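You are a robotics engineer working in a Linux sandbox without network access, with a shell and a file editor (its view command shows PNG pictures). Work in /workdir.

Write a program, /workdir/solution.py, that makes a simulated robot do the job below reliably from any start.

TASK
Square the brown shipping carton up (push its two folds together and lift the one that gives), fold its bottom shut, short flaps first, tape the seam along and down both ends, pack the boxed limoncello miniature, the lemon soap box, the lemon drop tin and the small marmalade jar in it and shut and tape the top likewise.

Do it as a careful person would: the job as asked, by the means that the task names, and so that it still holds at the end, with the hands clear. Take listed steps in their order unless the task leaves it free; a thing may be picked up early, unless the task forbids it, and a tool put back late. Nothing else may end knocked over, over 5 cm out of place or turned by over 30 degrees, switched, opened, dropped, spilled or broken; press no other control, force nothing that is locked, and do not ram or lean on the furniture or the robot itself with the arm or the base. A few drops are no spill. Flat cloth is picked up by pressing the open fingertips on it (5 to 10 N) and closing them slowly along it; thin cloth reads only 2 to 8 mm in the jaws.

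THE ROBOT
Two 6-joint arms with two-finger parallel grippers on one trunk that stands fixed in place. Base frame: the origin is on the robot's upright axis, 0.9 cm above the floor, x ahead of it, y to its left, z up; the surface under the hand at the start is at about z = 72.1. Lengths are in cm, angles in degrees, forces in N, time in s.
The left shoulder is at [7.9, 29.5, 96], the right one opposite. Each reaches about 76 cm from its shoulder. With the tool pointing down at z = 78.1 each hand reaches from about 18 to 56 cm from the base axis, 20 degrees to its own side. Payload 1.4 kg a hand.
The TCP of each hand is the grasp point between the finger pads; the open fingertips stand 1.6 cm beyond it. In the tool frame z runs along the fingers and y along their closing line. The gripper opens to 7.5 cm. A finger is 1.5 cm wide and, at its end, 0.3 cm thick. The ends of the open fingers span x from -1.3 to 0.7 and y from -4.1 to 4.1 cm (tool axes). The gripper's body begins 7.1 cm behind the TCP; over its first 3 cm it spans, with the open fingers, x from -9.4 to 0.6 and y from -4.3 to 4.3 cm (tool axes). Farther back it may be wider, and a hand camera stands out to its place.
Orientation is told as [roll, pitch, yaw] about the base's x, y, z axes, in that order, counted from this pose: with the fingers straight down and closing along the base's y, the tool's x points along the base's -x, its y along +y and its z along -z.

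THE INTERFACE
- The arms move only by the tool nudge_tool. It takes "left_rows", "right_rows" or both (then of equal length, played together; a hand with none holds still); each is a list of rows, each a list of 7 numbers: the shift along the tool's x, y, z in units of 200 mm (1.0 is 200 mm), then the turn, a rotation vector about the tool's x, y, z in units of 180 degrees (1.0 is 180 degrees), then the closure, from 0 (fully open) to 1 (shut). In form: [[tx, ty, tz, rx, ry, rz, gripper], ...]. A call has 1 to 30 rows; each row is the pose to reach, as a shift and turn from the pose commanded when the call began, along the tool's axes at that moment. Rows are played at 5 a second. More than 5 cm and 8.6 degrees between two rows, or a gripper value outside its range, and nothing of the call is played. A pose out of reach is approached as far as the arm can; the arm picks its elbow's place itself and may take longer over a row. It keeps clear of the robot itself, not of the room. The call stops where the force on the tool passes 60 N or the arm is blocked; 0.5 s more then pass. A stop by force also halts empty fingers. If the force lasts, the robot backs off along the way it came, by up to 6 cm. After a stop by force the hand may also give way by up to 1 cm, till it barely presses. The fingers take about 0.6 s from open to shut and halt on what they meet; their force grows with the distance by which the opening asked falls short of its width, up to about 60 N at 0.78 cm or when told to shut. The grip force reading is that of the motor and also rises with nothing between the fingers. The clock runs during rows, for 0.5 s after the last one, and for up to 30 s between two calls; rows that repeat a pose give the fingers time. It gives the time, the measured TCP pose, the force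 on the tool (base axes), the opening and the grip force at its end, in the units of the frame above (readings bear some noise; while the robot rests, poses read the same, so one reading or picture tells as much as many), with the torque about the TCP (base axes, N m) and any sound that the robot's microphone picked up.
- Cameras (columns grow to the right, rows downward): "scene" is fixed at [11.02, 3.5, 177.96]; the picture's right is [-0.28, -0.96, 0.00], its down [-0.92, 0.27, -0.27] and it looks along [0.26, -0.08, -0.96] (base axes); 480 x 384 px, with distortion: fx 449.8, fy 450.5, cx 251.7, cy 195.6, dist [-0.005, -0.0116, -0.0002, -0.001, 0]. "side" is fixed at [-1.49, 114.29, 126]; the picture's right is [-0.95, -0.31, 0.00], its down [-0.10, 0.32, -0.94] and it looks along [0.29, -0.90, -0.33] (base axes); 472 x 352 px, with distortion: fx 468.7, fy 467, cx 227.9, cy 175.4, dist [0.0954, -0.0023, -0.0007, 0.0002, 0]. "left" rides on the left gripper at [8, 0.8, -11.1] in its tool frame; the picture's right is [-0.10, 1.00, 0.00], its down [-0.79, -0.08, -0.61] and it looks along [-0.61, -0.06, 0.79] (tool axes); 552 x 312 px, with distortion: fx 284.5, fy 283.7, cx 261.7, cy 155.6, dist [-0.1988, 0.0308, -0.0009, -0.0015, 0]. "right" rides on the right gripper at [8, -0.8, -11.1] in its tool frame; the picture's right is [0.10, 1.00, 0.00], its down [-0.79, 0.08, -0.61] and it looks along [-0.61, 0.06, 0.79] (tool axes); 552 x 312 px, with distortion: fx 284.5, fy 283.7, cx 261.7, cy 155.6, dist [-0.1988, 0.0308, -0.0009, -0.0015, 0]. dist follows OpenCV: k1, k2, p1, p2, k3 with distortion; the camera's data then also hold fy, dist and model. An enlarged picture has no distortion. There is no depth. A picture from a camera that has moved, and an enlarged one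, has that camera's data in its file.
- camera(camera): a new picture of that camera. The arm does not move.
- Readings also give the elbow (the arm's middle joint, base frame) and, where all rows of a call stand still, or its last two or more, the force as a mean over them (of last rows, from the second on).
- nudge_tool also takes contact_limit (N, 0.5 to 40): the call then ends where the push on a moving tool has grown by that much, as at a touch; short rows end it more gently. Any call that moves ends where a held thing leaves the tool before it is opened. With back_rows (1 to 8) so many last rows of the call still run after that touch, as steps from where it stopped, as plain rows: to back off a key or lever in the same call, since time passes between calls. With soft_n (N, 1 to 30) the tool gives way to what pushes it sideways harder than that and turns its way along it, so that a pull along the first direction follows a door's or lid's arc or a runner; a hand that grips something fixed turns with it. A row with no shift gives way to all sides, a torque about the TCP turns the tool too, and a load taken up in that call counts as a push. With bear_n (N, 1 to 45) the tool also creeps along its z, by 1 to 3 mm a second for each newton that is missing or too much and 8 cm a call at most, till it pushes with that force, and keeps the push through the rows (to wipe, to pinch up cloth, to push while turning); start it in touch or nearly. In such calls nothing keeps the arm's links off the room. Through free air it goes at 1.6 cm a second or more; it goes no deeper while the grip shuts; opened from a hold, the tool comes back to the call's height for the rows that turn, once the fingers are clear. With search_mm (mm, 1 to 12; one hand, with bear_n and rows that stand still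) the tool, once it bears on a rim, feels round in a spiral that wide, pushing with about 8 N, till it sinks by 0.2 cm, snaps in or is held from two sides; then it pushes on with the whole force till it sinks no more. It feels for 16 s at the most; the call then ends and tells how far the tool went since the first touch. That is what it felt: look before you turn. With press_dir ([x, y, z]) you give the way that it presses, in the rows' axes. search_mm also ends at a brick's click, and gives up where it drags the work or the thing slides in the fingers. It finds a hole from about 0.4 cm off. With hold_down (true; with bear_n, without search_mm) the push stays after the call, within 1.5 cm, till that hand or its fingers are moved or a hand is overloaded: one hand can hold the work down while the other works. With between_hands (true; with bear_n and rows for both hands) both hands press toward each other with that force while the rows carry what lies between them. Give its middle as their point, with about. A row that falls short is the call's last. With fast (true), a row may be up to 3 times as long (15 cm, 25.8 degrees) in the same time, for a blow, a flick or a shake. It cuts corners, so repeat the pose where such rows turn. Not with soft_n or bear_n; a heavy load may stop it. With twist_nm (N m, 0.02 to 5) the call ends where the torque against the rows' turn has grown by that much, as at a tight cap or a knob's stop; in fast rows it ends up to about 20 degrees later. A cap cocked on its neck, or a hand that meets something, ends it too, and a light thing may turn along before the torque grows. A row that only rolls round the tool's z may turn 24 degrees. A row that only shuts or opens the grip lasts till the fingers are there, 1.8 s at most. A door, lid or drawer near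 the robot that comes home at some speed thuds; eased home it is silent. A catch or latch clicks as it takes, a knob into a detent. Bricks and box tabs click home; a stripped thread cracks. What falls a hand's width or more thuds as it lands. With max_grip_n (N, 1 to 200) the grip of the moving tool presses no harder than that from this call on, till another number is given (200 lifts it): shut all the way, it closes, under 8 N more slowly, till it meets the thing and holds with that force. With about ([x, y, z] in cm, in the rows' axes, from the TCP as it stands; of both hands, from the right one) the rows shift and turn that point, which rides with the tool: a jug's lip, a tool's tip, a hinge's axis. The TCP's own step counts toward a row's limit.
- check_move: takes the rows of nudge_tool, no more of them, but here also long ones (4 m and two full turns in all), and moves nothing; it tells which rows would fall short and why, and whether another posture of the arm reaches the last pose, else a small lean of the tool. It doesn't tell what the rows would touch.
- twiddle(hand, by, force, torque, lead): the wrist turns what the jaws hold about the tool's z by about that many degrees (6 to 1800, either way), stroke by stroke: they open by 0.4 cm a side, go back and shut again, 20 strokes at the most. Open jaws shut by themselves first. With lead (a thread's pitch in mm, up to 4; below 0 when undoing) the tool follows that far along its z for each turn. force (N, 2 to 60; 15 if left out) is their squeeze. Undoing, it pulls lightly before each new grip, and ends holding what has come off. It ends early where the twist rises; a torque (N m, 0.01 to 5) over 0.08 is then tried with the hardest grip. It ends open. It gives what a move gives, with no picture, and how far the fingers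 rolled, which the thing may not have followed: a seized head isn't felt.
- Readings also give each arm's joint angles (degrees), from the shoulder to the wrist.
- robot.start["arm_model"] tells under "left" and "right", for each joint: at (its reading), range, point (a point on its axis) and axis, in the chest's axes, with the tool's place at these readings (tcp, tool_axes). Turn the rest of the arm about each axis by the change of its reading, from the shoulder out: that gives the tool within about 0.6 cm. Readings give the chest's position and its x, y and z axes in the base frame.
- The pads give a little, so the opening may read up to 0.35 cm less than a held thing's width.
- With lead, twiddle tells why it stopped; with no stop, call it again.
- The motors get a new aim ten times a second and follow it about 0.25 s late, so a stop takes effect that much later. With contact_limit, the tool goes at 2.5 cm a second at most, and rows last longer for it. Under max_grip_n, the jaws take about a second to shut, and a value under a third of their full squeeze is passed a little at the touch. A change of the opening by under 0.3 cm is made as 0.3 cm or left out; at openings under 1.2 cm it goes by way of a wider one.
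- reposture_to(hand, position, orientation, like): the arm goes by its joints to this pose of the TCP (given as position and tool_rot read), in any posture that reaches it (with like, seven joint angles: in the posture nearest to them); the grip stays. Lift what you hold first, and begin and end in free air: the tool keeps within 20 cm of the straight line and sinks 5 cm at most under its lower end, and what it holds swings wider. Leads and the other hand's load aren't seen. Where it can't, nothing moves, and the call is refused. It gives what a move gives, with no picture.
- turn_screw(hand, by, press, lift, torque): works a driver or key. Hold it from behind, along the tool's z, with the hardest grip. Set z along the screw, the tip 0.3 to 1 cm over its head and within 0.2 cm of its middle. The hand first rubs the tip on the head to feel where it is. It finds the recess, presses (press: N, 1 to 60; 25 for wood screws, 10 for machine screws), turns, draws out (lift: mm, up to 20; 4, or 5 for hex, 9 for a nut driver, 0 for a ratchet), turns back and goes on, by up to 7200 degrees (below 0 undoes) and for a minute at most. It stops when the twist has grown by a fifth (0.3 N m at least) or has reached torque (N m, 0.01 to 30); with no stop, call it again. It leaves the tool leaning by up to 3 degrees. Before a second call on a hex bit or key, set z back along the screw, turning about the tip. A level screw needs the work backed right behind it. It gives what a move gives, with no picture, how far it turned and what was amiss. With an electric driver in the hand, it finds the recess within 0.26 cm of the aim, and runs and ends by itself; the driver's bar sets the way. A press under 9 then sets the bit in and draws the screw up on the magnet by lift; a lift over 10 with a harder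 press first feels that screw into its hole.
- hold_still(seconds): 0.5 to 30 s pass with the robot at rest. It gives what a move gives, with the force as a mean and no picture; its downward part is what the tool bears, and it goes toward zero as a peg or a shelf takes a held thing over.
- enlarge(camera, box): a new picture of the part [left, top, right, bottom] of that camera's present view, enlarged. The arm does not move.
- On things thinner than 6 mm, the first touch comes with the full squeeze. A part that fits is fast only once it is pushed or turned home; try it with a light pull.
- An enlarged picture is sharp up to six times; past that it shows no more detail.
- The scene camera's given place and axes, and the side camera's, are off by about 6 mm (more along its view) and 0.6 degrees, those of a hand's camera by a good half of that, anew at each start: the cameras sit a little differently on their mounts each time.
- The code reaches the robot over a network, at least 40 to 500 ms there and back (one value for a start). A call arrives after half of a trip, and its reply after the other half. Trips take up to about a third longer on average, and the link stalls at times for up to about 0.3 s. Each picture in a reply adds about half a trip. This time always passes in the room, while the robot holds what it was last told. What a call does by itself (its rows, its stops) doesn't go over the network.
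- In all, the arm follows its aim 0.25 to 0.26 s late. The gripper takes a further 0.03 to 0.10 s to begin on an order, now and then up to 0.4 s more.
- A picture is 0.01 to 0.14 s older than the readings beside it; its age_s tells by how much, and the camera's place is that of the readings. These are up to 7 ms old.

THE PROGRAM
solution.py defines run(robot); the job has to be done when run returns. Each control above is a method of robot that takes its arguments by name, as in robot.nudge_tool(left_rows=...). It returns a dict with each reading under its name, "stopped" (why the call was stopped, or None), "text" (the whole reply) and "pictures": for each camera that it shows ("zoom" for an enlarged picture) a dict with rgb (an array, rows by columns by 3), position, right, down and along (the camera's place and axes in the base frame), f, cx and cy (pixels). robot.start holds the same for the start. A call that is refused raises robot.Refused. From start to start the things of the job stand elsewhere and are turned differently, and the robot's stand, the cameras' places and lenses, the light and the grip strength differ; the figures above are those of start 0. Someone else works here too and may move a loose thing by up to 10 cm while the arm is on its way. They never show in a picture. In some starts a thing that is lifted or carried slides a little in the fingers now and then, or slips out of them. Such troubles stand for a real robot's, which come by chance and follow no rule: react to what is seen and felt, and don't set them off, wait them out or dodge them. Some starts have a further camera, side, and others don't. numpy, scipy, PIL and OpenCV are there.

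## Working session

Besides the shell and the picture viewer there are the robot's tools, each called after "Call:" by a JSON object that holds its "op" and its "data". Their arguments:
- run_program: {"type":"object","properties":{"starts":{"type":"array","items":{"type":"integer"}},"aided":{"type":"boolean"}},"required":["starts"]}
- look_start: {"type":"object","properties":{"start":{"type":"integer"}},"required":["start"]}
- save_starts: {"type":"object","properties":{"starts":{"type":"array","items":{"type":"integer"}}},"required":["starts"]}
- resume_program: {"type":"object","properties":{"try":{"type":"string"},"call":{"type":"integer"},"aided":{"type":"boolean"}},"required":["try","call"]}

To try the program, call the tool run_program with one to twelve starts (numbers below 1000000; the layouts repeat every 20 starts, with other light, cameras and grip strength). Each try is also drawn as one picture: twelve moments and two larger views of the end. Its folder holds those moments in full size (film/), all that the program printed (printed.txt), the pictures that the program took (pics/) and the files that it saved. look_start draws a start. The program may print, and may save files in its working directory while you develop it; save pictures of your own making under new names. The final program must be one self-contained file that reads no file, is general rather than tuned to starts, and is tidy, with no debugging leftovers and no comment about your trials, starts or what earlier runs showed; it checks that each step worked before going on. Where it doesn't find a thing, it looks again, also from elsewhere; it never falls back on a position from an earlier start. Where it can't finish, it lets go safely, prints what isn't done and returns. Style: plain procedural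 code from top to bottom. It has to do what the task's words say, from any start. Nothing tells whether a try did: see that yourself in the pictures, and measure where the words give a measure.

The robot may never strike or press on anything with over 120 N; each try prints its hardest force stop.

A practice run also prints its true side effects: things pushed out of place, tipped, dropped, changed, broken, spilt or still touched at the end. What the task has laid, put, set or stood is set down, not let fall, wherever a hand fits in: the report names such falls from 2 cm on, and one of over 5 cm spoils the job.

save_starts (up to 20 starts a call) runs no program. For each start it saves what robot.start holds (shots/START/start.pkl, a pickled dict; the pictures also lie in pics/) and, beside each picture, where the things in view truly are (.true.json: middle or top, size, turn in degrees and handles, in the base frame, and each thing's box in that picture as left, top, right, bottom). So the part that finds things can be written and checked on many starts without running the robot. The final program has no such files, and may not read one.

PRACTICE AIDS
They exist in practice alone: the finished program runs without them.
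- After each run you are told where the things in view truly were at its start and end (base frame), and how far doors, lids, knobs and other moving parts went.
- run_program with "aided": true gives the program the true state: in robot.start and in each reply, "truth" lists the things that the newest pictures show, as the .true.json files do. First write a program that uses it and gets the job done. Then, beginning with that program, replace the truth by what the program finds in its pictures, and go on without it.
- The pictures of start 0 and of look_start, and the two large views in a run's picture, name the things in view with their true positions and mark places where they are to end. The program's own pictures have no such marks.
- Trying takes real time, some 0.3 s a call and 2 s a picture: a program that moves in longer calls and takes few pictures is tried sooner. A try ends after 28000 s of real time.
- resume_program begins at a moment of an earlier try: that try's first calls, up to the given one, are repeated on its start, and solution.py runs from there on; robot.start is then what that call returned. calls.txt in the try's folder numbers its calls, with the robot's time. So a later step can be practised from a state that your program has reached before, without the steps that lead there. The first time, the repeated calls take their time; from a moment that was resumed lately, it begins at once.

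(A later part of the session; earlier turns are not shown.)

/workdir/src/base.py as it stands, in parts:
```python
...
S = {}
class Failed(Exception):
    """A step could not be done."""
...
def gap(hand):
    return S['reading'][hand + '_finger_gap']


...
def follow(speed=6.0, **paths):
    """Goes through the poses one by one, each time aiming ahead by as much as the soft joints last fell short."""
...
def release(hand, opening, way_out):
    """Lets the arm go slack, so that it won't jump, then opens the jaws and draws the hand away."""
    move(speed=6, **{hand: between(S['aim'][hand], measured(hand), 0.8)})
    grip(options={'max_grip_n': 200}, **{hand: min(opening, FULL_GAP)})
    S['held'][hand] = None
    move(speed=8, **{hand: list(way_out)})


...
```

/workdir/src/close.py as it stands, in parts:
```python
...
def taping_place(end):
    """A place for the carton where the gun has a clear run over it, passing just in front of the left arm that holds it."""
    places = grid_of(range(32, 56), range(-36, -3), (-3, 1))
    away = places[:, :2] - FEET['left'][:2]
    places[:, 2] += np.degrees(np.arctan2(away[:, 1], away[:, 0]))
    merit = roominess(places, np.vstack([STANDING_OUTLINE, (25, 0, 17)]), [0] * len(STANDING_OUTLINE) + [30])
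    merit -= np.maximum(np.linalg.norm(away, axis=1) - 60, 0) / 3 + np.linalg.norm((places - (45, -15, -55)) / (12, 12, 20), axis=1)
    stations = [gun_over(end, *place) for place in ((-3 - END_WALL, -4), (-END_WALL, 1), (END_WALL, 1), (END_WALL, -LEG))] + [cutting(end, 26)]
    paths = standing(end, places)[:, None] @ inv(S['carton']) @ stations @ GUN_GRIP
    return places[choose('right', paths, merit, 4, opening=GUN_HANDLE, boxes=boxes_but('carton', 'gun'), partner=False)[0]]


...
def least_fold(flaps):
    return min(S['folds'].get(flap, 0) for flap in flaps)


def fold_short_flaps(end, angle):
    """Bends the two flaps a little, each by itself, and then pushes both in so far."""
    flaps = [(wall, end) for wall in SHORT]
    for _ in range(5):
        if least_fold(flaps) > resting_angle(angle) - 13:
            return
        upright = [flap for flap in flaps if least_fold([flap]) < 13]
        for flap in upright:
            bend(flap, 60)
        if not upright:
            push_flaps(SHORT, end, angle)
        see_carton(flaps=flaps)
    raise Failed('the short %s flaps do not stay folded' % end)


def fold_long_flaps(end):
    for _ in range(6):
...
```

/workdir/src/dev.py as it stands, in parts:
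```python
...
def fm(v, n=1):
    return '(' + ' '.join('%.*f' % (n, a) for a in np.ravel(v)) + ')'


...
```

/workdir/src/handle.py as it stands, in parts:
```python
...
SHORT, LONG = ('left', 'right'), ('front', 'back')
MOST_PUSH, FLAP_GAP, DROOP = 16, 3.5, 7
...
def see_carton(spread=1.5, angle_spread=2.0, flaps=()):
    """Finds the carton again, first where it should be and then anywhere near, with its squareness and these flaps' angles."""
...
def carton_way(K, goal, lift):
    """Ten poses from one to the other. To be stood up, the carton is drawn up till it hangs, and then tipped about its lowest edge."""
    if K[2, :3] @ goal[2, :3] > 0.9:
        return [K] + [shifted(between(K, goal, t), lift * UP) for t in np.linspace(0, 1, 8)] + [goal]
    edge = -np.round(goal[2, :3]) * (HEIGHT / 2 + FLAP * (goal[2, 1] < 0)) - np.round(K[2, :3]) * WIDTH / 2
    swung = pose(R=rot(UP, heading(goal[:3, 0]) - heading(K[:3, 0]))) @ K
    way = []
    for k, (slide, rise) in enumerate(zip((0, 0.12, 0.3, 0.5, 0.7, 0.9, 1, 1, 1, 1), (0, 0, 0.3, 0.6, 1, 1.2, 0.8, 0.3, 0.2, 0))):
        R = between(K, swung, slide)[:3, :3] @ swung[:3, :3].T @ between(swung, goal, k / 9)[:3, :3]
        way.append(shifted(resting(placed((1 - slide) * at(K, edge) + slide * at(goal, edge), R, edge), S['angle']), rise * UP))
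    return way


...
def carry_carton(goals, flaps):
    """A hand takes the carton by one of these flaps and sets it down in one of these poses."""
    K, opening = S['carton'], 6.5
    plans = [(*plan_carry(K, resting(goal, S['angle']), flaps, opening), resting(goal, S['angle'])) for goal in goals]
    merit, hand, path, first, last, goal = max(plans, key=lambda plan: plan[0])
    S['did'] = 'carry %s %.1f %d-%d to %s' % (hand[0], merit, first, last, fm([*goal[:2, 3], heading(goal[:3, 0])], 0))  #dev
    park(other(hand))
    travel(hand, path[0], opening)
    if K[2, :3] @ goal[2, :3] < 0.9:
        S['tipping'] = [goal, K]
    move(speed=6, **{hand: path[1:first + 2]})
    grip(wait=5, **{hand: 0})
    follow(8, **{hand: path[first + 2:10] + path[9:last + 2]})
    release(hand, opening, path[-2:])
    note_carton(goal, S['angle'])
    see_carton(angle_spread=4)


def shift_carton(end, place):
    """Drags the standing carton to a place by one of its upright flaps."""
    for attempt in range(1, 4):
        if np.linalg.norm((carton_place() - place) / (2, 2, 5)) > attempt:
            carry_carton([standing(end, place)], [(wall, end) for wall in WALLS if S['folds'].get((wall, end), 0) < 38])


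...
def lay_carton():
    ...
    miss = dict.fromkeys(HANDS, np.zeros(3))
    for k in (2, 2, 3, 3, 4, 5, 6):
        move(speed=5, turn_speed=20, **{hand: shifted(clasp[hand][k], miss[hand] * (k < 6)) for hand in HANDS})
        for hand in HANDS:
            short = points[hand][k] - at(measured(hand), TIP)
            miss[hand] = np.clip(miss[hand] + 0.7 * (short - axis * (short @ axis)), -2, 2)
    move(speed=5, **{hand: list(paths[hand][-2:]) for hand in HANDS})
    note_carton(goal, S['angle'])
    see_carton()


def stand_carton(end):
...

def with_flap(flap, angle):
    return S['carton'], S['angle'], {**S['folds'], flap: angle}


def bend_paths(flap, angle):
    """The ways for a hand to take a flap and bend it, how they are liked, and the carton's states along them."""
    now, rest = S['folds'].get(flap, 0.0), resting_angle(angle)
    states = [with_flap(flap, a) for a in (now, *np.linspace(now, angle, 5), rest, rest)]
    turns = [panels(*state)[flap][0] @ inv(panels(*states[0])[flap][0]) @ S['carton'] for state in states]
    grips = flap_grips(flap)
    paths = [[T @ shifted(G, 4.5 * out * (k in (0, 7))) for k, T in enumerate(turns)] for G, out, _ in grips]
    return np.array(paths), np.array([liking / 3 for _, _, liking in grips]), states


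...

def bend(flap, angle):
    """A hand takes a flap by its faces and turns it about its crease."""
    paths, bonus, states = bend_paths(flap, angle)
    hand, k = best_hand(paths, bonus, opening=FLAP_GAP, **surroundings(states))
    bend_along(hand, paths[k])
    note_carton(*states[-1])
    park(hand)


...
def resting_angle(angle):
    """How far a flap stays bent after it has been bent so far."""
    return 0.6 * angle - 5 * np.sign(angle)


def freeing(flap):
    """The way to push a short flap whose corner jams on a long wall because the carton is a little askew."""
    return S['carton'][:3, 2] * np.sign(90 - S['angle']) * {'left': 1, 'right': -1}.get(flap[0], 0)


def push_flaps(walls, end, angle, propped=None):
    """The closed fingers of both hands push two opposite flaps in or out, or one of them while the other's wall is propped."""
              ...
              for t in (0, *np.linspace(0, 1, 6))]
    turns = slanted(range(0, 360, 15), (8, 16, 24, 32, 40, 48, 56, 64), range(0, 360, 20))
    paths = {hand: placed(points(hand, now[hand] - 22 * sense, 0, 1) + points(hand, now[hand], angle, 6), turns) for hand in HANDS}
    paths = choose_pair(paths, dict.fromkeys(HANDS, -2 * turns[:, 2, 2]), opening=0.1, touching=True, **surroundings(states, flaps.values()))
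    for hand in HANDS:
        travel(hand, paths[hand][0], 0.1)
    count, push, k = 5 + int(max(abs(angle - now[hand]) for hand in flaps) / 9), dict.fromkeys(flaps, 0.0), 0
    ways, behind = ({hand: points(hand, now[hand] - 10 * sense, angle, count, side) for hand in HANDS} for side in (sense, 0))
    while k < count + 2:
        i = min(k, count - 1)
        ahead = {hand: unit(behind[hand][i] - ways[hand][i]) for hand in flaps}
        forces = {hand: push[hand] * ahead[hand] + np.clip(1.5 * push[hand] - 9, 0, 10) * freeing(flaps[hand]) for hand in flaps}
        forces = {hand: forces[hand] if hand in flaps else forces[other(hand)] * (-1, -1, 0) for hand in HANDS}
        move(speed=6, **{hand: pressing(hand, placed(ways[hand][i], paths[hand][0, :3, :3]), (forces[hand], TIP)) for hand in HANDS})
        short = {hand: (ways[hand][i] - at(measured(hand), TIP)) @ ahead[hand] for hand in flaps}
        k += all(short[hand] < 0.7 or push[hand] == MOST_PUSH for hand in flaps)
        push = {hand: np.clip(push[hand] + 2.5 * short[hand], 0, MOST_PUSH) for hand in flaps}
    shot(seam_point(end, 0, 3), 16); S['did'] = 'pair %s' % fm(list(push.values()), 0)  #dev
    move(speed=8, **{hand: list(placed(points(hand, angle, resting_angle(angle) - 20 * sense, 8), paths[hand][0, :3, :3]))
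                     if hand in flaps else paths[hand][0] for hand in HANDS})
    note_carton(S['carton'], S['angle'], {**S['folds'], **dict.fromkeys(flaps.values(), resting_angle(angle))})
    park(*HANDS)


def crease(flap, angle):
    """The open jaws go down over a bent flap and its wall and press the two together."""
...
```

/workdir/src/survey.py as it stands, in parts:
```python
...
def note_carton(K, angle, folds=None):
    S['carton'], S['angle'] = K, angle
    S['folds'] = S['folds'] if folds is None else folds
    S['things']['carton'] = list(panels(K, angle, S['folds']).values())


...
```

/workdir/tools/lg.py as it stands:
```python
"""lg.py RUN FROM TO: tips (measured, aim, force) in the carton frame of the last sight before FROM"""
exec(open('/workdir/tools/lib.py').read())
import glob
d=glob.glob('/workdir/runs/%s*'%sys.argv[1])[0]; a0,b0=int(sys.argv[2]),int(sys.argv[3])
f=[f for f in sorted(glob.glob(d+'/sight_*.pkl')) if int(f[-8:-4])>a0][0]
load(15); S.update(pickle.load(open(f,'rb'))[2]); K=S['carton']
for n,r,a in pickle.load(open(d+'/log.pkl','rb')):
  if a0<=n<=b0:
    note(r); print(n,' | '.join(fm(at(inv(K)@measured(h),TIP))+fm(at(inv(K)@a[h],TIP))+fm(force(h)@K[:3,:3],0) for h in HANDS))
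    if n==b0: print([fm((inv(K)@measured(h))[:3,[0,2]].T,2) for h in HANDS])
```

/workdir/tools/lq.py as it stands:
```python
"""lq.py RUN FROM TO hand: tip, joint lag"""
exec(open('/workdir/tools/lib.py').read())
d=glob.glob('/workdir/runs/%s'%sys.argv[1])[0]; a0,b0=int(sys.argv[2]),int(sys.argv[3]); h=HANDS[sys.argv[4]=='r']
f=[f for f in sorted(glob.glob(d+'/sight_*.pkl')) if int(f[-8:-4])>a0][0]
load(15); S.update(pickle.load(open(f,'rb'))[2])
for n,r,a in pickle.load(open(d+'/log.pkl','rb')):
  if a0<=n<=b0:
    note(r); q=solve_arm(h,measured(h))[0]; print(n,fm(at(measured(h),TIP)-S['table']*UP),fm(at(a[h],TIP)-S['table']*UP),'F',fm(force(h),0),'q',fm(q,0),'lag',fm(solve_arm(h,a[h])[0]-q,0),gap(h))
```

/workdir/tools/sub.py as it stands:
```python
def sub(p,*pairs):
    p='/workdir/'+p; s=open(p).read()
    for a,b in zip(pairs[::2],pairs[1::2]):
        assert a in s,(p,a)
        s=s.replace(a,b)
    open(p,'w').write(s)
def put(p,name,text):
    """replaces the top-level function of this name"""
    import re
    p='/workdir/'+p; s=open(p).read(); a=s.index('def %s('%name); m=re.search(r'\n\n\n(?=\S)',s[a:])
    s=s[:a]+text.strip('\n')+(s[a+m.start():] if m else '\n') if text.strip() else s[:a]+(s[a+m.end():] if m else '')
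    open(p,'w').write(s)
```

```bash
cd /workdir; python3 tools/lg.py 082_start7 256 281; python3 tools/lg.py 082_start7 294 326
```

```text
256 (-7.5 -8.8 -0.3)(-6.7 -8.3 -0.4)(-5 0 -0) | (7.7 -9.1 0.1)(6.6 -8.7 -0.0)(1 -0 -1)
258 (-7.2 -8.4 -0.3)(-6.4 -7.5 -0.5)(0 -5 -1) | (7.2 -8.5 0.2)(5.9 -7.9 -0.2)(3 -3 1)
260 (-7.0 -8.0 -0.4)(-6.3 -6.4 -0.5)(-1 -5 0) | (6.9 -8.1 0.2)(5.5 -7.1 -0.3)(0 -1 -4)
262 (-6.9 -7.7 -0.4)(-6.7 -4.9 -0.6)(-3 -6 1) | (6.8 -7.9 0.2)(5.3 -6.0 -0.6)(2 -6 -2)
264 (-6.8 -7.5 0.1)(-6.9 -4.2 0.7)(-3 -8 -0) | (6.7 -7.8 0.2)(4.8 -5.3 -1.2)(0 -6 -4)
266 (-6.8 -7.2 0.3)(-8.0 -2.5 2.3)(-2 -10 -3) | (6.3 -7.1 0.1)(4.6 -3.7 -3.2)(1 -7 -2)
268 (-6.8 -7.0 0.6)(-8.6 -1.8 4.5)(-0 -14 -5) | (6.4 -7.0 0.2)(4.1 -3.1 -5.0)(1 -10 -0)
270 (-6.8 -6.7 0.8)(-9.2 -1.2 5.9)(-8 -11 -8) | (6.4 -6.9 0.1)(3.6 -2.8 -6.6)(2 -10 5)
271 (-6.7 -6.5 0.8)(-10.8 0.4 5.8)(-4 -15 -8) | (6.4 -6.5 -0.1)(4.0 -1.6 -8.0)(2 -15 8)
272 (-6.7 -6.4 0.8)(-11.5 1.3 5.6)(-1 -18 -8) | (6.4 -6.4 -0.3)(3.6 -1.3 -9.6)(1 -15 7)
273 (-6.8 -6.2 0.8)(-13.1 2.2 5.5)(-6 -18 -8) | (6.5 -6.1 -0.3)(4.6 -0.1 -10.1)(0 -19 8)
274 (-6.8 -6.2 0.8)(-13.1 2.2 5.5)(-4 -17 -9) | (6.5 -6.0 -0.4)(4.5 0.1 -10.5)(-1 -19 7)
275 (-6.9 -6.0 0.8)(-14.7 3.0 5.4)(0 -20 -9) | (6.5 -5.9 -0.3)(5.7 0.9 -10.5)(-3 -23 7)
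276 (-7.0 -5.8 0.8)(-16.1 3.6 5.4)(1 -21 -8) | (6.6 -5.9 -0.3)(6.9 1.6 -10.4)(-4 -23 7)
277 (-7.1 -5.7 1.2)(-17.4 4.1 5.3)(-0 -20 -8) | (6.8 -5.6 0.1)(8.1 2.2 -10.3)(-7 -24 7)
278 (-7.2 -5.4 2.6)(-18.6 4.4 5.2)(3 -21 -7) | (8.1 -5.1 0.7)(9.3 2.7 -10.1)(-5 -20 6)
279 (-7.1 -5.3 2.8)(-18.6 4.4 5.2)(3 -21 -5) | (8.2 -5.0 0.9)(9.3 2.7 -10.1)(-6 -21 7)
280 (-7.1 -5.3 2.8)(-18.6 4.4 5.2)(3 -20 -7) | (8.2 -5.0 0.9)(9.3 2.7 -10.1)(-5 -21 7)
294 (-6.9 -8.4 -0.2)(-6.5 -7.9 -0.4)(-3 -1 -1) | (7.0 -8.5 0.2)(6.6 -8.3 0.2)(3 -1 2)
296 (-6.5 -7.8 -0.2)(-6.3 -6.9 -0.4)(0 -2 1) | (6.5 -7.9 0.2)(6.0 -7.5 0.1)(4 -3 3)
298 (-6.3 -7.3 -0.2)(-6.5 -5.8 -0.5)(2 -6 2) | (6.2 -7.1 0.3)(5.9 -6.6 0.0)(-2 -0 -4)
300 (-6.3 -7.2 -0.2)(-6.9 -4.5 -0.5)(-1 -5 1) | (6.1 -7.0 0.4)(5.9 -6.0 0.0)(2 -6 1)
302 (-6.3 -7.1 -0.2)(-7.4 -3.5 -0.6)(-1 -7 -0) | (6.1 -7.0 0.4)(5.7 -5.5 -0.3)(-3 -1 -5)
304 (-6.3 -6.8 0.4)(-7.8 -2.8 1.3)(-7 -5 -3) | (6.1 -6.9 0.5)(5.6 -5.1 -0.5)(1 -3 -2)
306 (-6.3 -6.4 1.3)(-9.0 -1.3 2.5)(-0 -11 -3) | (6.2 -6.7 1.3)(5.8 -4.0 -0.8)(0 -7 2)
308 (-6.4 -5.6 2.0)(-9.7 -0.6 4.3)(-2 -9 -3) | (6.2 -5.6 0.0)(5.3 -2.9 -3.1)(-3 -6 -1)
310 (-6.4 -5.4 2.3)(-10.8 0.2 4.2)(3 -12 -2) | (6.2 -5.5 0.4)(6.1 -2.4 -2.6)(1 -7 3)
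311 (-6.5 -5.2 2.6)(-12.3 1.3 4.8)(3 -14 -5) | (6.3 -5.3 0.6)(6.7 -1.4 -3.5)(-2 -9 5)
312 (-8.9 -1.5 5.2)(-13.2 1.8 5.7)(-2 -3 -0) | (6.3 -3.9 -2.4)(6.4 -0.8 -5.7)(-0 -12 2)
314 (-7.8 -1.7 -0.4)(-9.0 -1.1 -0.5)(9 -2 2) | (6.4 -3.8 -2.2)(7.3 -0.9 -3.5)(-3 -9 -1)
316 (-6.1 -3.6 -0.3)(-6.5 -3.4 -0.3)(5 -1 1) | (6.5 -3.7 -1.9)(8.0 -0.6 -2.8)(-3 -10 -2)
318 (-6.5 -3.1 -0.4)(-7.3 -2.3 -0.3)(7 -2 1) | (7.7 -1.3 -2.3)(8.8 0.2 -3.5)(-2 -2 3)
320 (-6.8 -2.6 -0.3)(-7.8 -1.8 -0.3)(-1 -1 -0) | (7.0 -1.7 -1.1)(7.8 -1.8 -0.2)(-1 -1 -2)
322 (-6.7 -2.9 -0.2)(-7.3 -2.3 -0.3)(6 -2 0) | (6.4 -2.7 -0.4)(6.9 -2.7 0.2)(-4 0 -5)
324 (-7.3 -8.7 -0.2)(-7.4 -9.1 -0.2)(-5 2 -1) | (7.4 -9.3 0.2)(7.4 -9.1 0.2)(-2 1 -2)
326 (-55.7 -31.7 16.5)(-55.6 -31.5 16.4)(0 0 0) | (7.4 -9.3 0.2)(7.4 -9.1 0.2)(-2 2 -2)
['(-0.09 0.77 -0.64 0.11 0.64 0.76)', '(0.28 0.50 -0.82 -0.36 0.85 0.39)']
```

```bash
cd /workdir; python3 tools/lq.py 082_start7 175 206 r | cut -c1-150; ls runs/082_start7 | head -50; cat tools/film.py tools/mont.py; sed -n 175,192p runs/082_start7/calls.txt | cut -c1-200
```

```text
175 (33.9 -1.7 15.0) (33.8 -1.8 14.7) F (0 1 -0) q (66 22 155 -68 125 -65) lag (-0 1 0 -1 0 -0) 6.46
176 (39.6 -0.9 21.8) (39.7 -0.6 22.5) F (0 -1 -2) q (57 8 143 -44 116 -69) lag (0 -0 -0 -1 0 -0) 6.46
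177 (39.6 -0.7 22.2) (39.7 -0.6 22.5) F (0 -0 -0) q (57 8 143 -44 116 -69) lag (0 -0 -0 -0 0 0) 0.0
178 (39.9 0.0 25.0) (39.9 0.1 25.2) F (-2 -1 -2) q (56 2 131 -18 115 -59) lag (-0 -0 -0 0 -0 0) 0.0
179 (40.6 0.2 27.2) (40.5 0.3 27.6) F (0 0 -3) q (54 2 119 1 111 -49) lag (0 -0 -1 1 0 1) 0.0
180 (40.8 -0.2 28.8) (40.9 -0.1 28.7) F (1 1 -1) q (51 3 108 17 106 -41) lag (-0 0 -0 0 -0 0) 0.0
181 (43.3 -1.4 28.1) (43.4 -1.4 27.9) F (-4 -4 -2) q (43 7 100 25 95 -37) lag (-0 0 -0 0 -0 0) 0.0
182 (47.7 -3.2 26.5) (47.8 -3.3 26.5) F (-4 -1 -2) q (33 16 88 32 82 -38) lag (-0 0 -1 1 -0 -0) 0.0
183 (51.6 -5.0 25.1) (51.9 -5.1 25.0) F (-6 -3 -3) q (25 28 72 43 71 -39) lag (-0 1 -1 0 -1 -0) 0.0
184 (51.9 -5.0 25.0) (52.1 -5.1 24.8) F (-3 -1 -1) q (25 29 71 43 71 -39) lag (-0 0 -0 0 -1 -0) 0.0
185 (51.9 -5.0 25.0) (51.9 -5.0 24.9) F (-2 0 -0) q (25 29 71 43 71 -39) lag (-0 0 0 -0 -0 -0) 0.0
186 (51.9 -4.9 25.0) (51.9 -5.0 24.9) F (0 0 1) q (25 29 71 43 71 -39) lag (-0 0 0 -0 -0 -0) 6.46
187 (55.9 -6.7 27.0) (56.0 -6.7 26.9) F (-8 -3 -4) q (21 38 51 55 69 -42) lag (-0 1 -1 1 -0 -0) 6.46
188 (29.3 -40.6 44.4) (29.1 -40.8 44.1) F (0 1 1) q (-24 -25 84 70 90 0) lag (-1 -0 1 -0 -0 -0) 6.46
191 (32.4 -3.8 15.0) (32.4 -3.7 14.7) F (-0 1 2) q (68 20 160 -70 128 -64) lag (0 1 -0 -1 0 -0) 6.46
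192 (38.0 -2.8 21.9) (38.1 -2.6 22.5) F (-0 -2 -2) q (58 4 148 -43 118 -68) lag (0 -0 -0 -1 0 -0) 6.48
193 (38.0 -2.6 22.1) (38.1 -2.6 22.5) F (0 -2 -0) q (58 4 148 -44 119 -68) lag (-0 -0 -0 -0 0 -0) 0.24
194 (38.1 -2.3 24.8) (38.1 -1.9 25.2) F (0 -1 -4) q (58 -3 137 -18 118 -57) lag (-0 -0 -1 0 -1 -0) 0.24
195 (38.3 -1.6 27.2) (38.5 -1.4 27.7) F (-2 -2 -4) q (56 -4 124 2 114 -48) lag (-0 -0 -1 0 -1 0) 0.24
196 (38.8 -2.2 28.8) (39.0 -1.9 28.9) F (-1 -2 -2) q (51 -3 114 17 107 -40) lag (-0 1 -1 -0 -1 1) 0.24
197 (42.1 -3.7 29.1) (41.5 -3.1 28.0) F (-3 -3 -1) q (43 1 105 24 97 -38) lag (-0 1 0 0 -2 2) 0.24
198 (46.8 -5.4 28.9) (44.8 -4.7 25.8) F (-3 -2 2) q (32 8 95 29 84 -39) lag (0 2 1 3 -4 3) 0.26
199 (51.6 -6.8 26.9) (47.3 -6.4 22.4) F (-3 -3 5) q (24 21 81 36 71 -40) lag (1 2 2 7 -4 4) 0.29
200 (51.4 -6.8 26.8) (45.0 -6.9 20.9) F (4 -3 9) q (24 21 81 37 71 -40) lag (1 3 3 10 -4 5) 0.29
201 (54.9 -9.0 24.2) (46.5 -8.4 18.1) F (1 -3 8) q (17 34 64 47 61 -41) lag (2 4 3 13 -4 5) 0.3
202 (55.4 -8.9 25.0) (53.3 -8.9 23.0) F (5 0 4) q (17 34 64 47 62 -42) lag (0 1 1 4 -1 2) 0.26
203 (54.2 -8.9 23.9) (53.3 -8.9 23.0) F (1 -0 2) q (17 35 64 49 61 -40) lag (0 0 1 1 -0 0) 6.53
204 (53.4 -8.9 27.2) (53.3 -8.8 26.9) F (-6 -1 -4) q (18 38 49 63 62 -41) lag (0 -0 1 -1 -0 0) 6.53
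205 (29.5 -40.9 44.3) (29.1 -40.8 44.1) F (1 1 1) q (-25 -24 84 70 89 -0) lag (0 -1 1 0 1 0) 6.53
calls.txt
ck_3.pkl
close_0418.pkl
close_0434.pkl
close_0494.pkl
close_0510.pkl
film
film.png
log.pkl
log.txt
pics
printed.txt
sight_0190.pkl
sight_0206.pkl
sight_0226.pkl
sight_0245.pkl
sight_0285.pkl
sight_0328.pkl
sight_0337.pkl
sight_0346.pkl
sight_0376.pkl
sight_0414.pkl
sight_0491.pkl
sight_0582.pkl
solution.py
import sys,glob
sys.path.insert(0,'/workdir/tools');from mont import mont
d=sorted(glob.glob('/workdir/runs/*'),key=lambda s:int(s.split('/')[-1].split('_')[0]))[-1] if len(sys.argv)<5 else glob.glob('/workdir/runs/%s*'%sys.argv[4])[0]
fs=eval('sorted(glob.glob(d+"/film/*"))['+sys.argv[3]+']')
mont(fs,'/workdir/view/a.png',int(sys.argv[1]),float(sys.argv[2]))
import sys,cv2,numpy as np
def mont(files,out,cols=3,scale=1.0,label=True):
    ims=[]
    for f in files:
        im=cv2.imread(f) if isinstance(f,str) else f
        if im is None: continue
        im=cv2.resize(im,None,fx=scale,fy=scale,interpolation=cv2.INTER_CUBIC if scale>1 else cv2.INTER_AREA)
        if label and isinstance(f,str): cv2.putText(im,'/'.join(f.split('/')[-3:]).replace('/pics','').replace('.png',''),(3,14),0,0.45,(0,255,255),1)
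        ims.append(im)
    h=max(i.shape[0] for i in ims);w=max(i.shape[1] for i in ims)
    rows=(len(ims)+cols-1)//cols
    M=np.zeros((rows*h,min(cols,len(ims))*w,3),np.uint8)
    for k,i in enumerate(ims):
        r,c=divmod(k,cols);M[r*h:r*h+i.shape[0],c*w:c*w+i.shape[1]]=i
    cv2.imwrite(out,M)
if __name__=='__main__':
    mont(sys.argv[4:],sys.argv[1],int(sys.argv[2]),float(sys.argv[3]))
175 546.7 s nudge_tool
176 550.0 s nudge_tool
177 552.1 s nudge_tool
178 553.3 s nudge_tool
179 554.4 s nudge_tool
180 555.5 s nudge_tool
181 556.7 s nudge_tool
182 558.2 s nudge_tool
183 559.8 s nudge_tool
184 560.7 s nudge_tool
185 561.6 s nudge_tool
186 563.8 s nudge_tool
187 566.0 s nudge_tool
188 570.5 s nudge_tool
189 570.7 s camera
190 571.0 s enlarge
191 578.8 s nudge_tool
192 582.1 s nudge_tool
```

```bash
cd /workdir; for d in runs/080_*; do echo $d; sed -n '/CHECKPOINT 2/,/pair/p' $d/log.txt | grep -E 'carry|bend|pair' | cut -c1-130; done; sed -n '/^def squaring_place/,/^def /p;/^def square_up/,$p' src/square.py
```

```text
runs/080_start0
[133] carry r 0.8 2-8 to (46 -15 -116): (46 -14 -113) a86  sh0.58 | a86 
[149] carry r 1.9 0-9 to (44 -15 -53): (44 -15 -52) a85  sh0.61 | a86 
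[166] bend: (44 -14 -50) a86 (27 31) sh0.63 | a86 lb=28 rb=28
[189] pair (2 4): (44 -13 -49) a87 (63 68) sh0.61 | a87 lb=65 rb=65
runs/080_start1
   FAILED [132] see_carton:1297 < carry_carton:1358 < stand_carton:1414 < shut_bottom:1764
   FAILED [151] see_carton:1297 < carry_carton:1358 < shift_carton:1365 < shut_bottom:1766
runs/080_start11
[145] carry r 1.4 2-9 to (46 -15 -127): (57 -21 -125) a78  sh0.67 WIDE | a78 
[161] carry r 1.8 0-9 to (44 -15 -53): (48 -16 -72) a79  sh0.45 | a95  OFF 2.2 1
[177] carry r 1.9 0-9 to (44 -15 -53): (48 -14 -72) a97  sh0.69 | a97 
[193] carry r 1.9 0-9 to (44 -15 -53): (45 -14 -48) a90  sh0.74 | a90 
[210] bend: (45 -14 -46) a89 (30 29) sh0.75 | a89 lb=28 rb=28
[232] pair (2 4): (45 -14 -46) a89 (68 67) sh0.79 | a89 lb=67 rb=66
runs/080_start12
[166] carry r -1.5 3-8 to (44 -30 -119): (40 -26 -112) a74  sh0.68 | a75 
[178] carry r -1.3 3-8 to (40 -30 -97): (52 -29 -102) a72  sh0.63 WIDE | a73 
[194] carry r 2.0 0-9 to (41 -28 -62): (46 -27 -84) a90  sh0.56 | a92 
[210] carry r 2.0 0-9 to (41 -28 -62): (42 -28 -60) a87  sh0.70 | a87 
[227] bend: (42 -31 -61) a85 (28 31) sh0.64 | a85 lb=25 rb=-1
[249] pair (16 16): (43 -31 -59) a87 (65 46) sh0.55 | a87 bt=9 lb=41 rb=46
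runs/080_start13
runs/080_start18
[155] carry l -0.2 3-9 to (44 -17 -71): (44 -18 -70) a84  sh0.66 | a83 
[171] carry r 2.0 0-9 to (40 -20 -55): (40 -19 -55) a83  sh0.84 | a83 
[188] bend: (40 -18 -56) a86 (28 28) sh0.66 | a86 lb=28 rb=28
[211] pair (2 5): (40 -17 -56) a87 (66 66) sh0.67 | a87 lb=68 rb=65
runs/080_start19
[134] carry r 1.4 2-9 to (47 -16 -130): (50 -17 -133) a79  sh0.74 | a79 
[150] carry r 1.8 0-9 to (44 -15 -53): (45 -14 -62) a86  sh0.68 | a86 
[166] carry r 2.0 0-9 to (44 -15 -53): (44 -15 -53) a84  sh0.69 | a84 
[183] bend: (44 -15 -55) a85 (30 27) sh0.72 | a85 lb=28 rb=28
[206] pair (2 3): (44 -15 -56) a87 (74 66) sh0.68 | a88 lb=74 rb=63
runs/080_start2
[136] carry r 0.4 3-8 to (42 -28 -95): (43 -27 -97) a85  sh0.75 | a85 
[152] carry r 2.0 0-9 to (38 -22 -57): (38 -22 -58) a85  sh0.66 | a85 
[169] bend: (38 -22 -58) a85 (30 29) sh0.64 | a86 lb=28 rb=28
[191] pair (2 5): (39 -23 -59) a87 (67 69) sh0.61 | a87 lb=66 rb=67
runs/080_start3
[136] carry r 1.1 2-8 to (45 -18 -119): (46 -16 -118) a82  sh0.72 | a82 
[152] carry r 1.9 0-9 to (44 -16 -53): (44 -16 -54) a82  sh0.71 | a82 
[169] bend: (44 -16 -57) a85 (28 29) sh0.71 | a86 lb=28 rb=28
[191] pair (3 2): (44 -17 -57) a87 (71 65) sh0.69 | a87 lb=65 rb=64
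runs/080_start4
[134] carry r 1.4 2-9 to (45 -11 -124): (47 -10 -125) a85  sh0.58 | a83 
[150] carry r 1.8 0-9 to (45 -15 -52): (46 -14 -56) a87  sh0.58 | a88 
[167] bend: (45 -14 -57) a88 (29 33) sh0.52 | a88 lb=28 rb=28
[189] pair (2 4): (45 -14 -56) a88 (69 68) sh0.58 | a88 lb=66 rb=65
runs/080_start5
[154] carry r 1.5 2-9 to (43 -10 -137): (48 -10 -154) a73  sh0.61 | a71 
[170] carry l -2.7 0-9 to (44 -15 -53): (41 -16 -73) a90  sh0.63 | a94 
[186] carry r 2.0 0-9 to (44 -15 -53): (44 -15 -55) a92  sh0.83 | a92 
[203] bend: (44 -15 -54) a91 (28 30) sh0.71 | a91 lb=28 rb=28
[225] pair (2 5): (44 -15 -53) a90 (70 63) sh0.77 | a90 lb=64 rb=63
runs/080_start7
[187] carry r 0.8 2-8 to (49 -3 -113): (59 -6 -110) a85  sh0.49 WIDE | a83 
[203] carry r 1.7 0-9 to (44 -15 -53): (47 -13 -67) a97  sh0.53 | a98 
[219] carry r 1.9 0-9 to (44 -15 -53): (44 -13 -47) a92  sh0.49 | a90 
[236] bend: (44 -12 -46) a91 (32 29) sh0.50 | a89 lb=28 rb=29
[258] pair (2 4): (45 -12 -45) a89 (70 64) sh0.61 | a89 lb=67 rb=64
def squaring_place(now):
    """The best place to square the carton at, and how much better it is than the present one."""
    places = np.vstack([now, grid_of(np.arange(38, 56, 2), np.arange(-34, 1, 2), np.arange(-134, -79, 6))])
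    needed = np.vstack([FLAT_OUTLINE, (-13, -1, 0.5), (29, -2, 0.5), *[(-16, y, 5) for y in range(-12, 13, 4)]])
    room = room_for(bench_pose(places), needed, 5 + 0.9 * np.maximum(needed[:, 0] - LENGTH / 2, 0), 'carton')
    merit = np.minimum(room, 2.5) + 2 * np.minimum(room - 1, 0) - np.linalg.norm((places - (46, -15, -118)) / (4, 12, 12), axis=1)
    merit[0] -= 9 * (abs(now[2] + 107) > 32)
    tried = [(merit[k] + np.minimum(squaring_hands(bench_pose(places[k]))[0], 2).sum(), k) for k in [0, *np.argsort(-merit)[:60]]]
    if S.get('verbose'): print('   squaring place', fm(places[max(tried)[1]], 0), '%.1f room %.1f; now' % (max(tried)[0], room[max(tried)[1]]), fm(now, 0), '%.1f' % tried[0][0])  #dev
    return places[max(tried)[1]], max(tried)[0] - tried[0][0]


def slide_carton(now, goal):
def square_up():
    for attempt in range(8):
        if S['angle'] < 10:
            place_flat_carton(1 + attempt)
        if S['angle'] < 22:
            push_folds(22 + attempt)
        elif S['angle'] < 86.5:
            overbend()
        else:
            return
    raise Failed('the carton does not stay square')
```

```bash
cd /workdir; cat tools/sub.py; sed -n '/^def look_from/,/^def /p' src/find.py; cat > /tmp/e.py <<'EOF'
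import sys; sys.path.insert(0,'tools'); from sub import *
sub('src/close.py','range(-36, -3), (-3, 1))','range(-36, -3), (5, 8))', '(45, -15, -55)', '(45, -15, -45)')
put('src/close.py','fold_short_flaps','''def fold_short_flaps(end, angle):
    """Bends the two flaps a little, each by itself, and then pushes both in so far. If they jam, the carton is first twisted square."""
    flaps = [(wall, end) for wall in SHORT]
    for attempt in range(5):
        if least_fold(flaps) > resting_angle(angle) - 13:
            return
        for flap in flaps:
            skew = (90.5 - S['angle']) * (attempt > 0)
            if least_fold([flap]) < 13 or (abs(skew) > 2 and least_fold([flap]) < 55):
                bend(flap, 60, np.clip(1.5 * skew, -12, 12))
                see_carton(angle_spread=4, flaps=[flap])
        if least_fold(flaps) >= 13:
            push_flaps(SHORT, end, angle)
            see_carton(flaps=flaps)
    raise Failed('the short %s flaps do not stay folded' % end)
''')
sub('src/close.py','''            see_carton()
    fold_long_flaps('bottom')''','''            see_carton()
        shift_carton('bottom', taping_place('bottom'))
    fold_long_flaps('bottom')''')
sub('src/handle.py','''def with_flap(flap, angle):
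    return S['carton'], S['angle'], {**S['folds'], flap: angle}''','''def with_flap(flap, angle, twist=0.0):
    return S['carton'], S['angle'] + twist, {**S['folds'], flap: angle}''',
'def bend_paths(flap, angle):','def bend_paths(flap, angle, twist=0.0):',
'''    states = [with_flap(flap, a) for a in (now, *np.linspace(now, angle, 5), rest, rest)]''',
'''    states = [with_flap(flap, now + t * (angle - now), t * twist) for t in (0, *np.linspace(0, 1, 5))] + [with_flap(flap, rest, twist)] * 2''',
'''def bend(flap, angle):
    """A hand takes a flap by its faces and turns it about its crease."""
    paths, bonus, states = bend_paths(flap, angle)''','''def bend(flap, angle, twist):
    """A hand takes a flap by its faces, turns it about its crease, and twists it with its wall."""
    paths, bonus, states = bend_paths(flap, angle, twist)''',
'''def freeing(flap):
    """The way to push a short flap whose corner jams on a long wall because the carton is a little askew."""
    return S['carton'][:3, 2] * np.sign(90 - S['angle']) * {'left': 1, 'right': -1}.get(flap[0], 0)


''','',
'''        forces = {hand: push[hand] * ahead[hand] + np.clip(1.5 * push[hand] - 9, 0, 10) * freeing(flaps[hand]) for hand in flaps}
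''','''        forces = {hand: push[hand] * ahead[hand] for hand in flaps}
''',
'''        k += all(short[hand] < 0.7 or push[hand] == MOST_PUSH for hand in flaps)
''','''        if any(short[hand] > 1.2 and push[hand] == MOST_PUSH for hand in flaps):
            break
        k += all(short[hand] < 0.7 or push[hand] == MOST_PUSH for hand in flaps)
        peak = max(peak, *push.values())  #dev
''','''    while k < count + 2:''','''    peak = 0  #dev
    while k < count + 2:''',"'pair %s' % fm(list(push.values()), 0)","'pair %s' % fm([*push.values(), peak], 0)",
'(0, 0, 0.3, 0.6, 1, 1.2, 0.8, 0.3, 0.2, 0)','(0, 0, 0.5, 1.5, 3, 3, 2.5, 1.5, 0.3, 0)',
'''    follow(8, **{hand: path[first + 2:10] + path[9:last + 2]})
    release(hand, opening, path[-2:])
    note_carton(goal, S['angle'])
''','''    if gap(hand) > 0.1:
        follow(8, **{hand: path[first + 2:10] + path[9:last + 2]})
        release(hand, opening, path[-2:])
        note_carton(goal, S['angle'])
    else:
        S['did'] += ' MISSED'  #dev
        release(hand, opening, path[first + 2:first + 4])
''')
EOF
python3 /tmp/e.py; grep -n "push_flaps\|bend(" src/*.py | cut -c1-140
```

```text
def sub(p,*pairs):
    p='/workdir/'+p; s=open(p).read()
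    for a,b in zip(pairs[::2],pairs[1::2]):
        assert a in s,(p,a)
        s=s.replace(a,b)
    open(p,'w').write(s)
def put(p,name,text):
    """replaces the top-level function of this name"""
    import re
    p='/workdir/'+p; s=open(p).read(); a=s.index('def %s('%name); m=re.search(r'\n\n\n(?=\S)',s[a:])
    s=s[:a]+text.strip('\n')+(s[a+m.start():] if m else '\n') if text.strip() else s[:a]+(s[a+m.end():] if m else '')
    open(p,'w').write(s)
def look_from(hand, T):
    travel(hand, T, FULL_GAP)
    note(S['robot'].hold_still(seconds=0.5))
    return look(hand)


def small_move(v):
src/close.py:34:                bend(flap, 60, np.clip(1.5 * skew, -12, 12))
src/close.py:37:            push_flaps(SHORT, end, angle)
src/close.py:47:        push_flaps(LONG, end, 88, propped)
src/handle.py:263:def bend(flap, angle, twist):
src/handle.py:300:def push_flaps(walls, end, angle, propped=None):
src/pack.py:162:            push_flaps(SHORT, 'top', -55)
src/square.py:138:def overbend():
src/square.py:168:            overbend()
```

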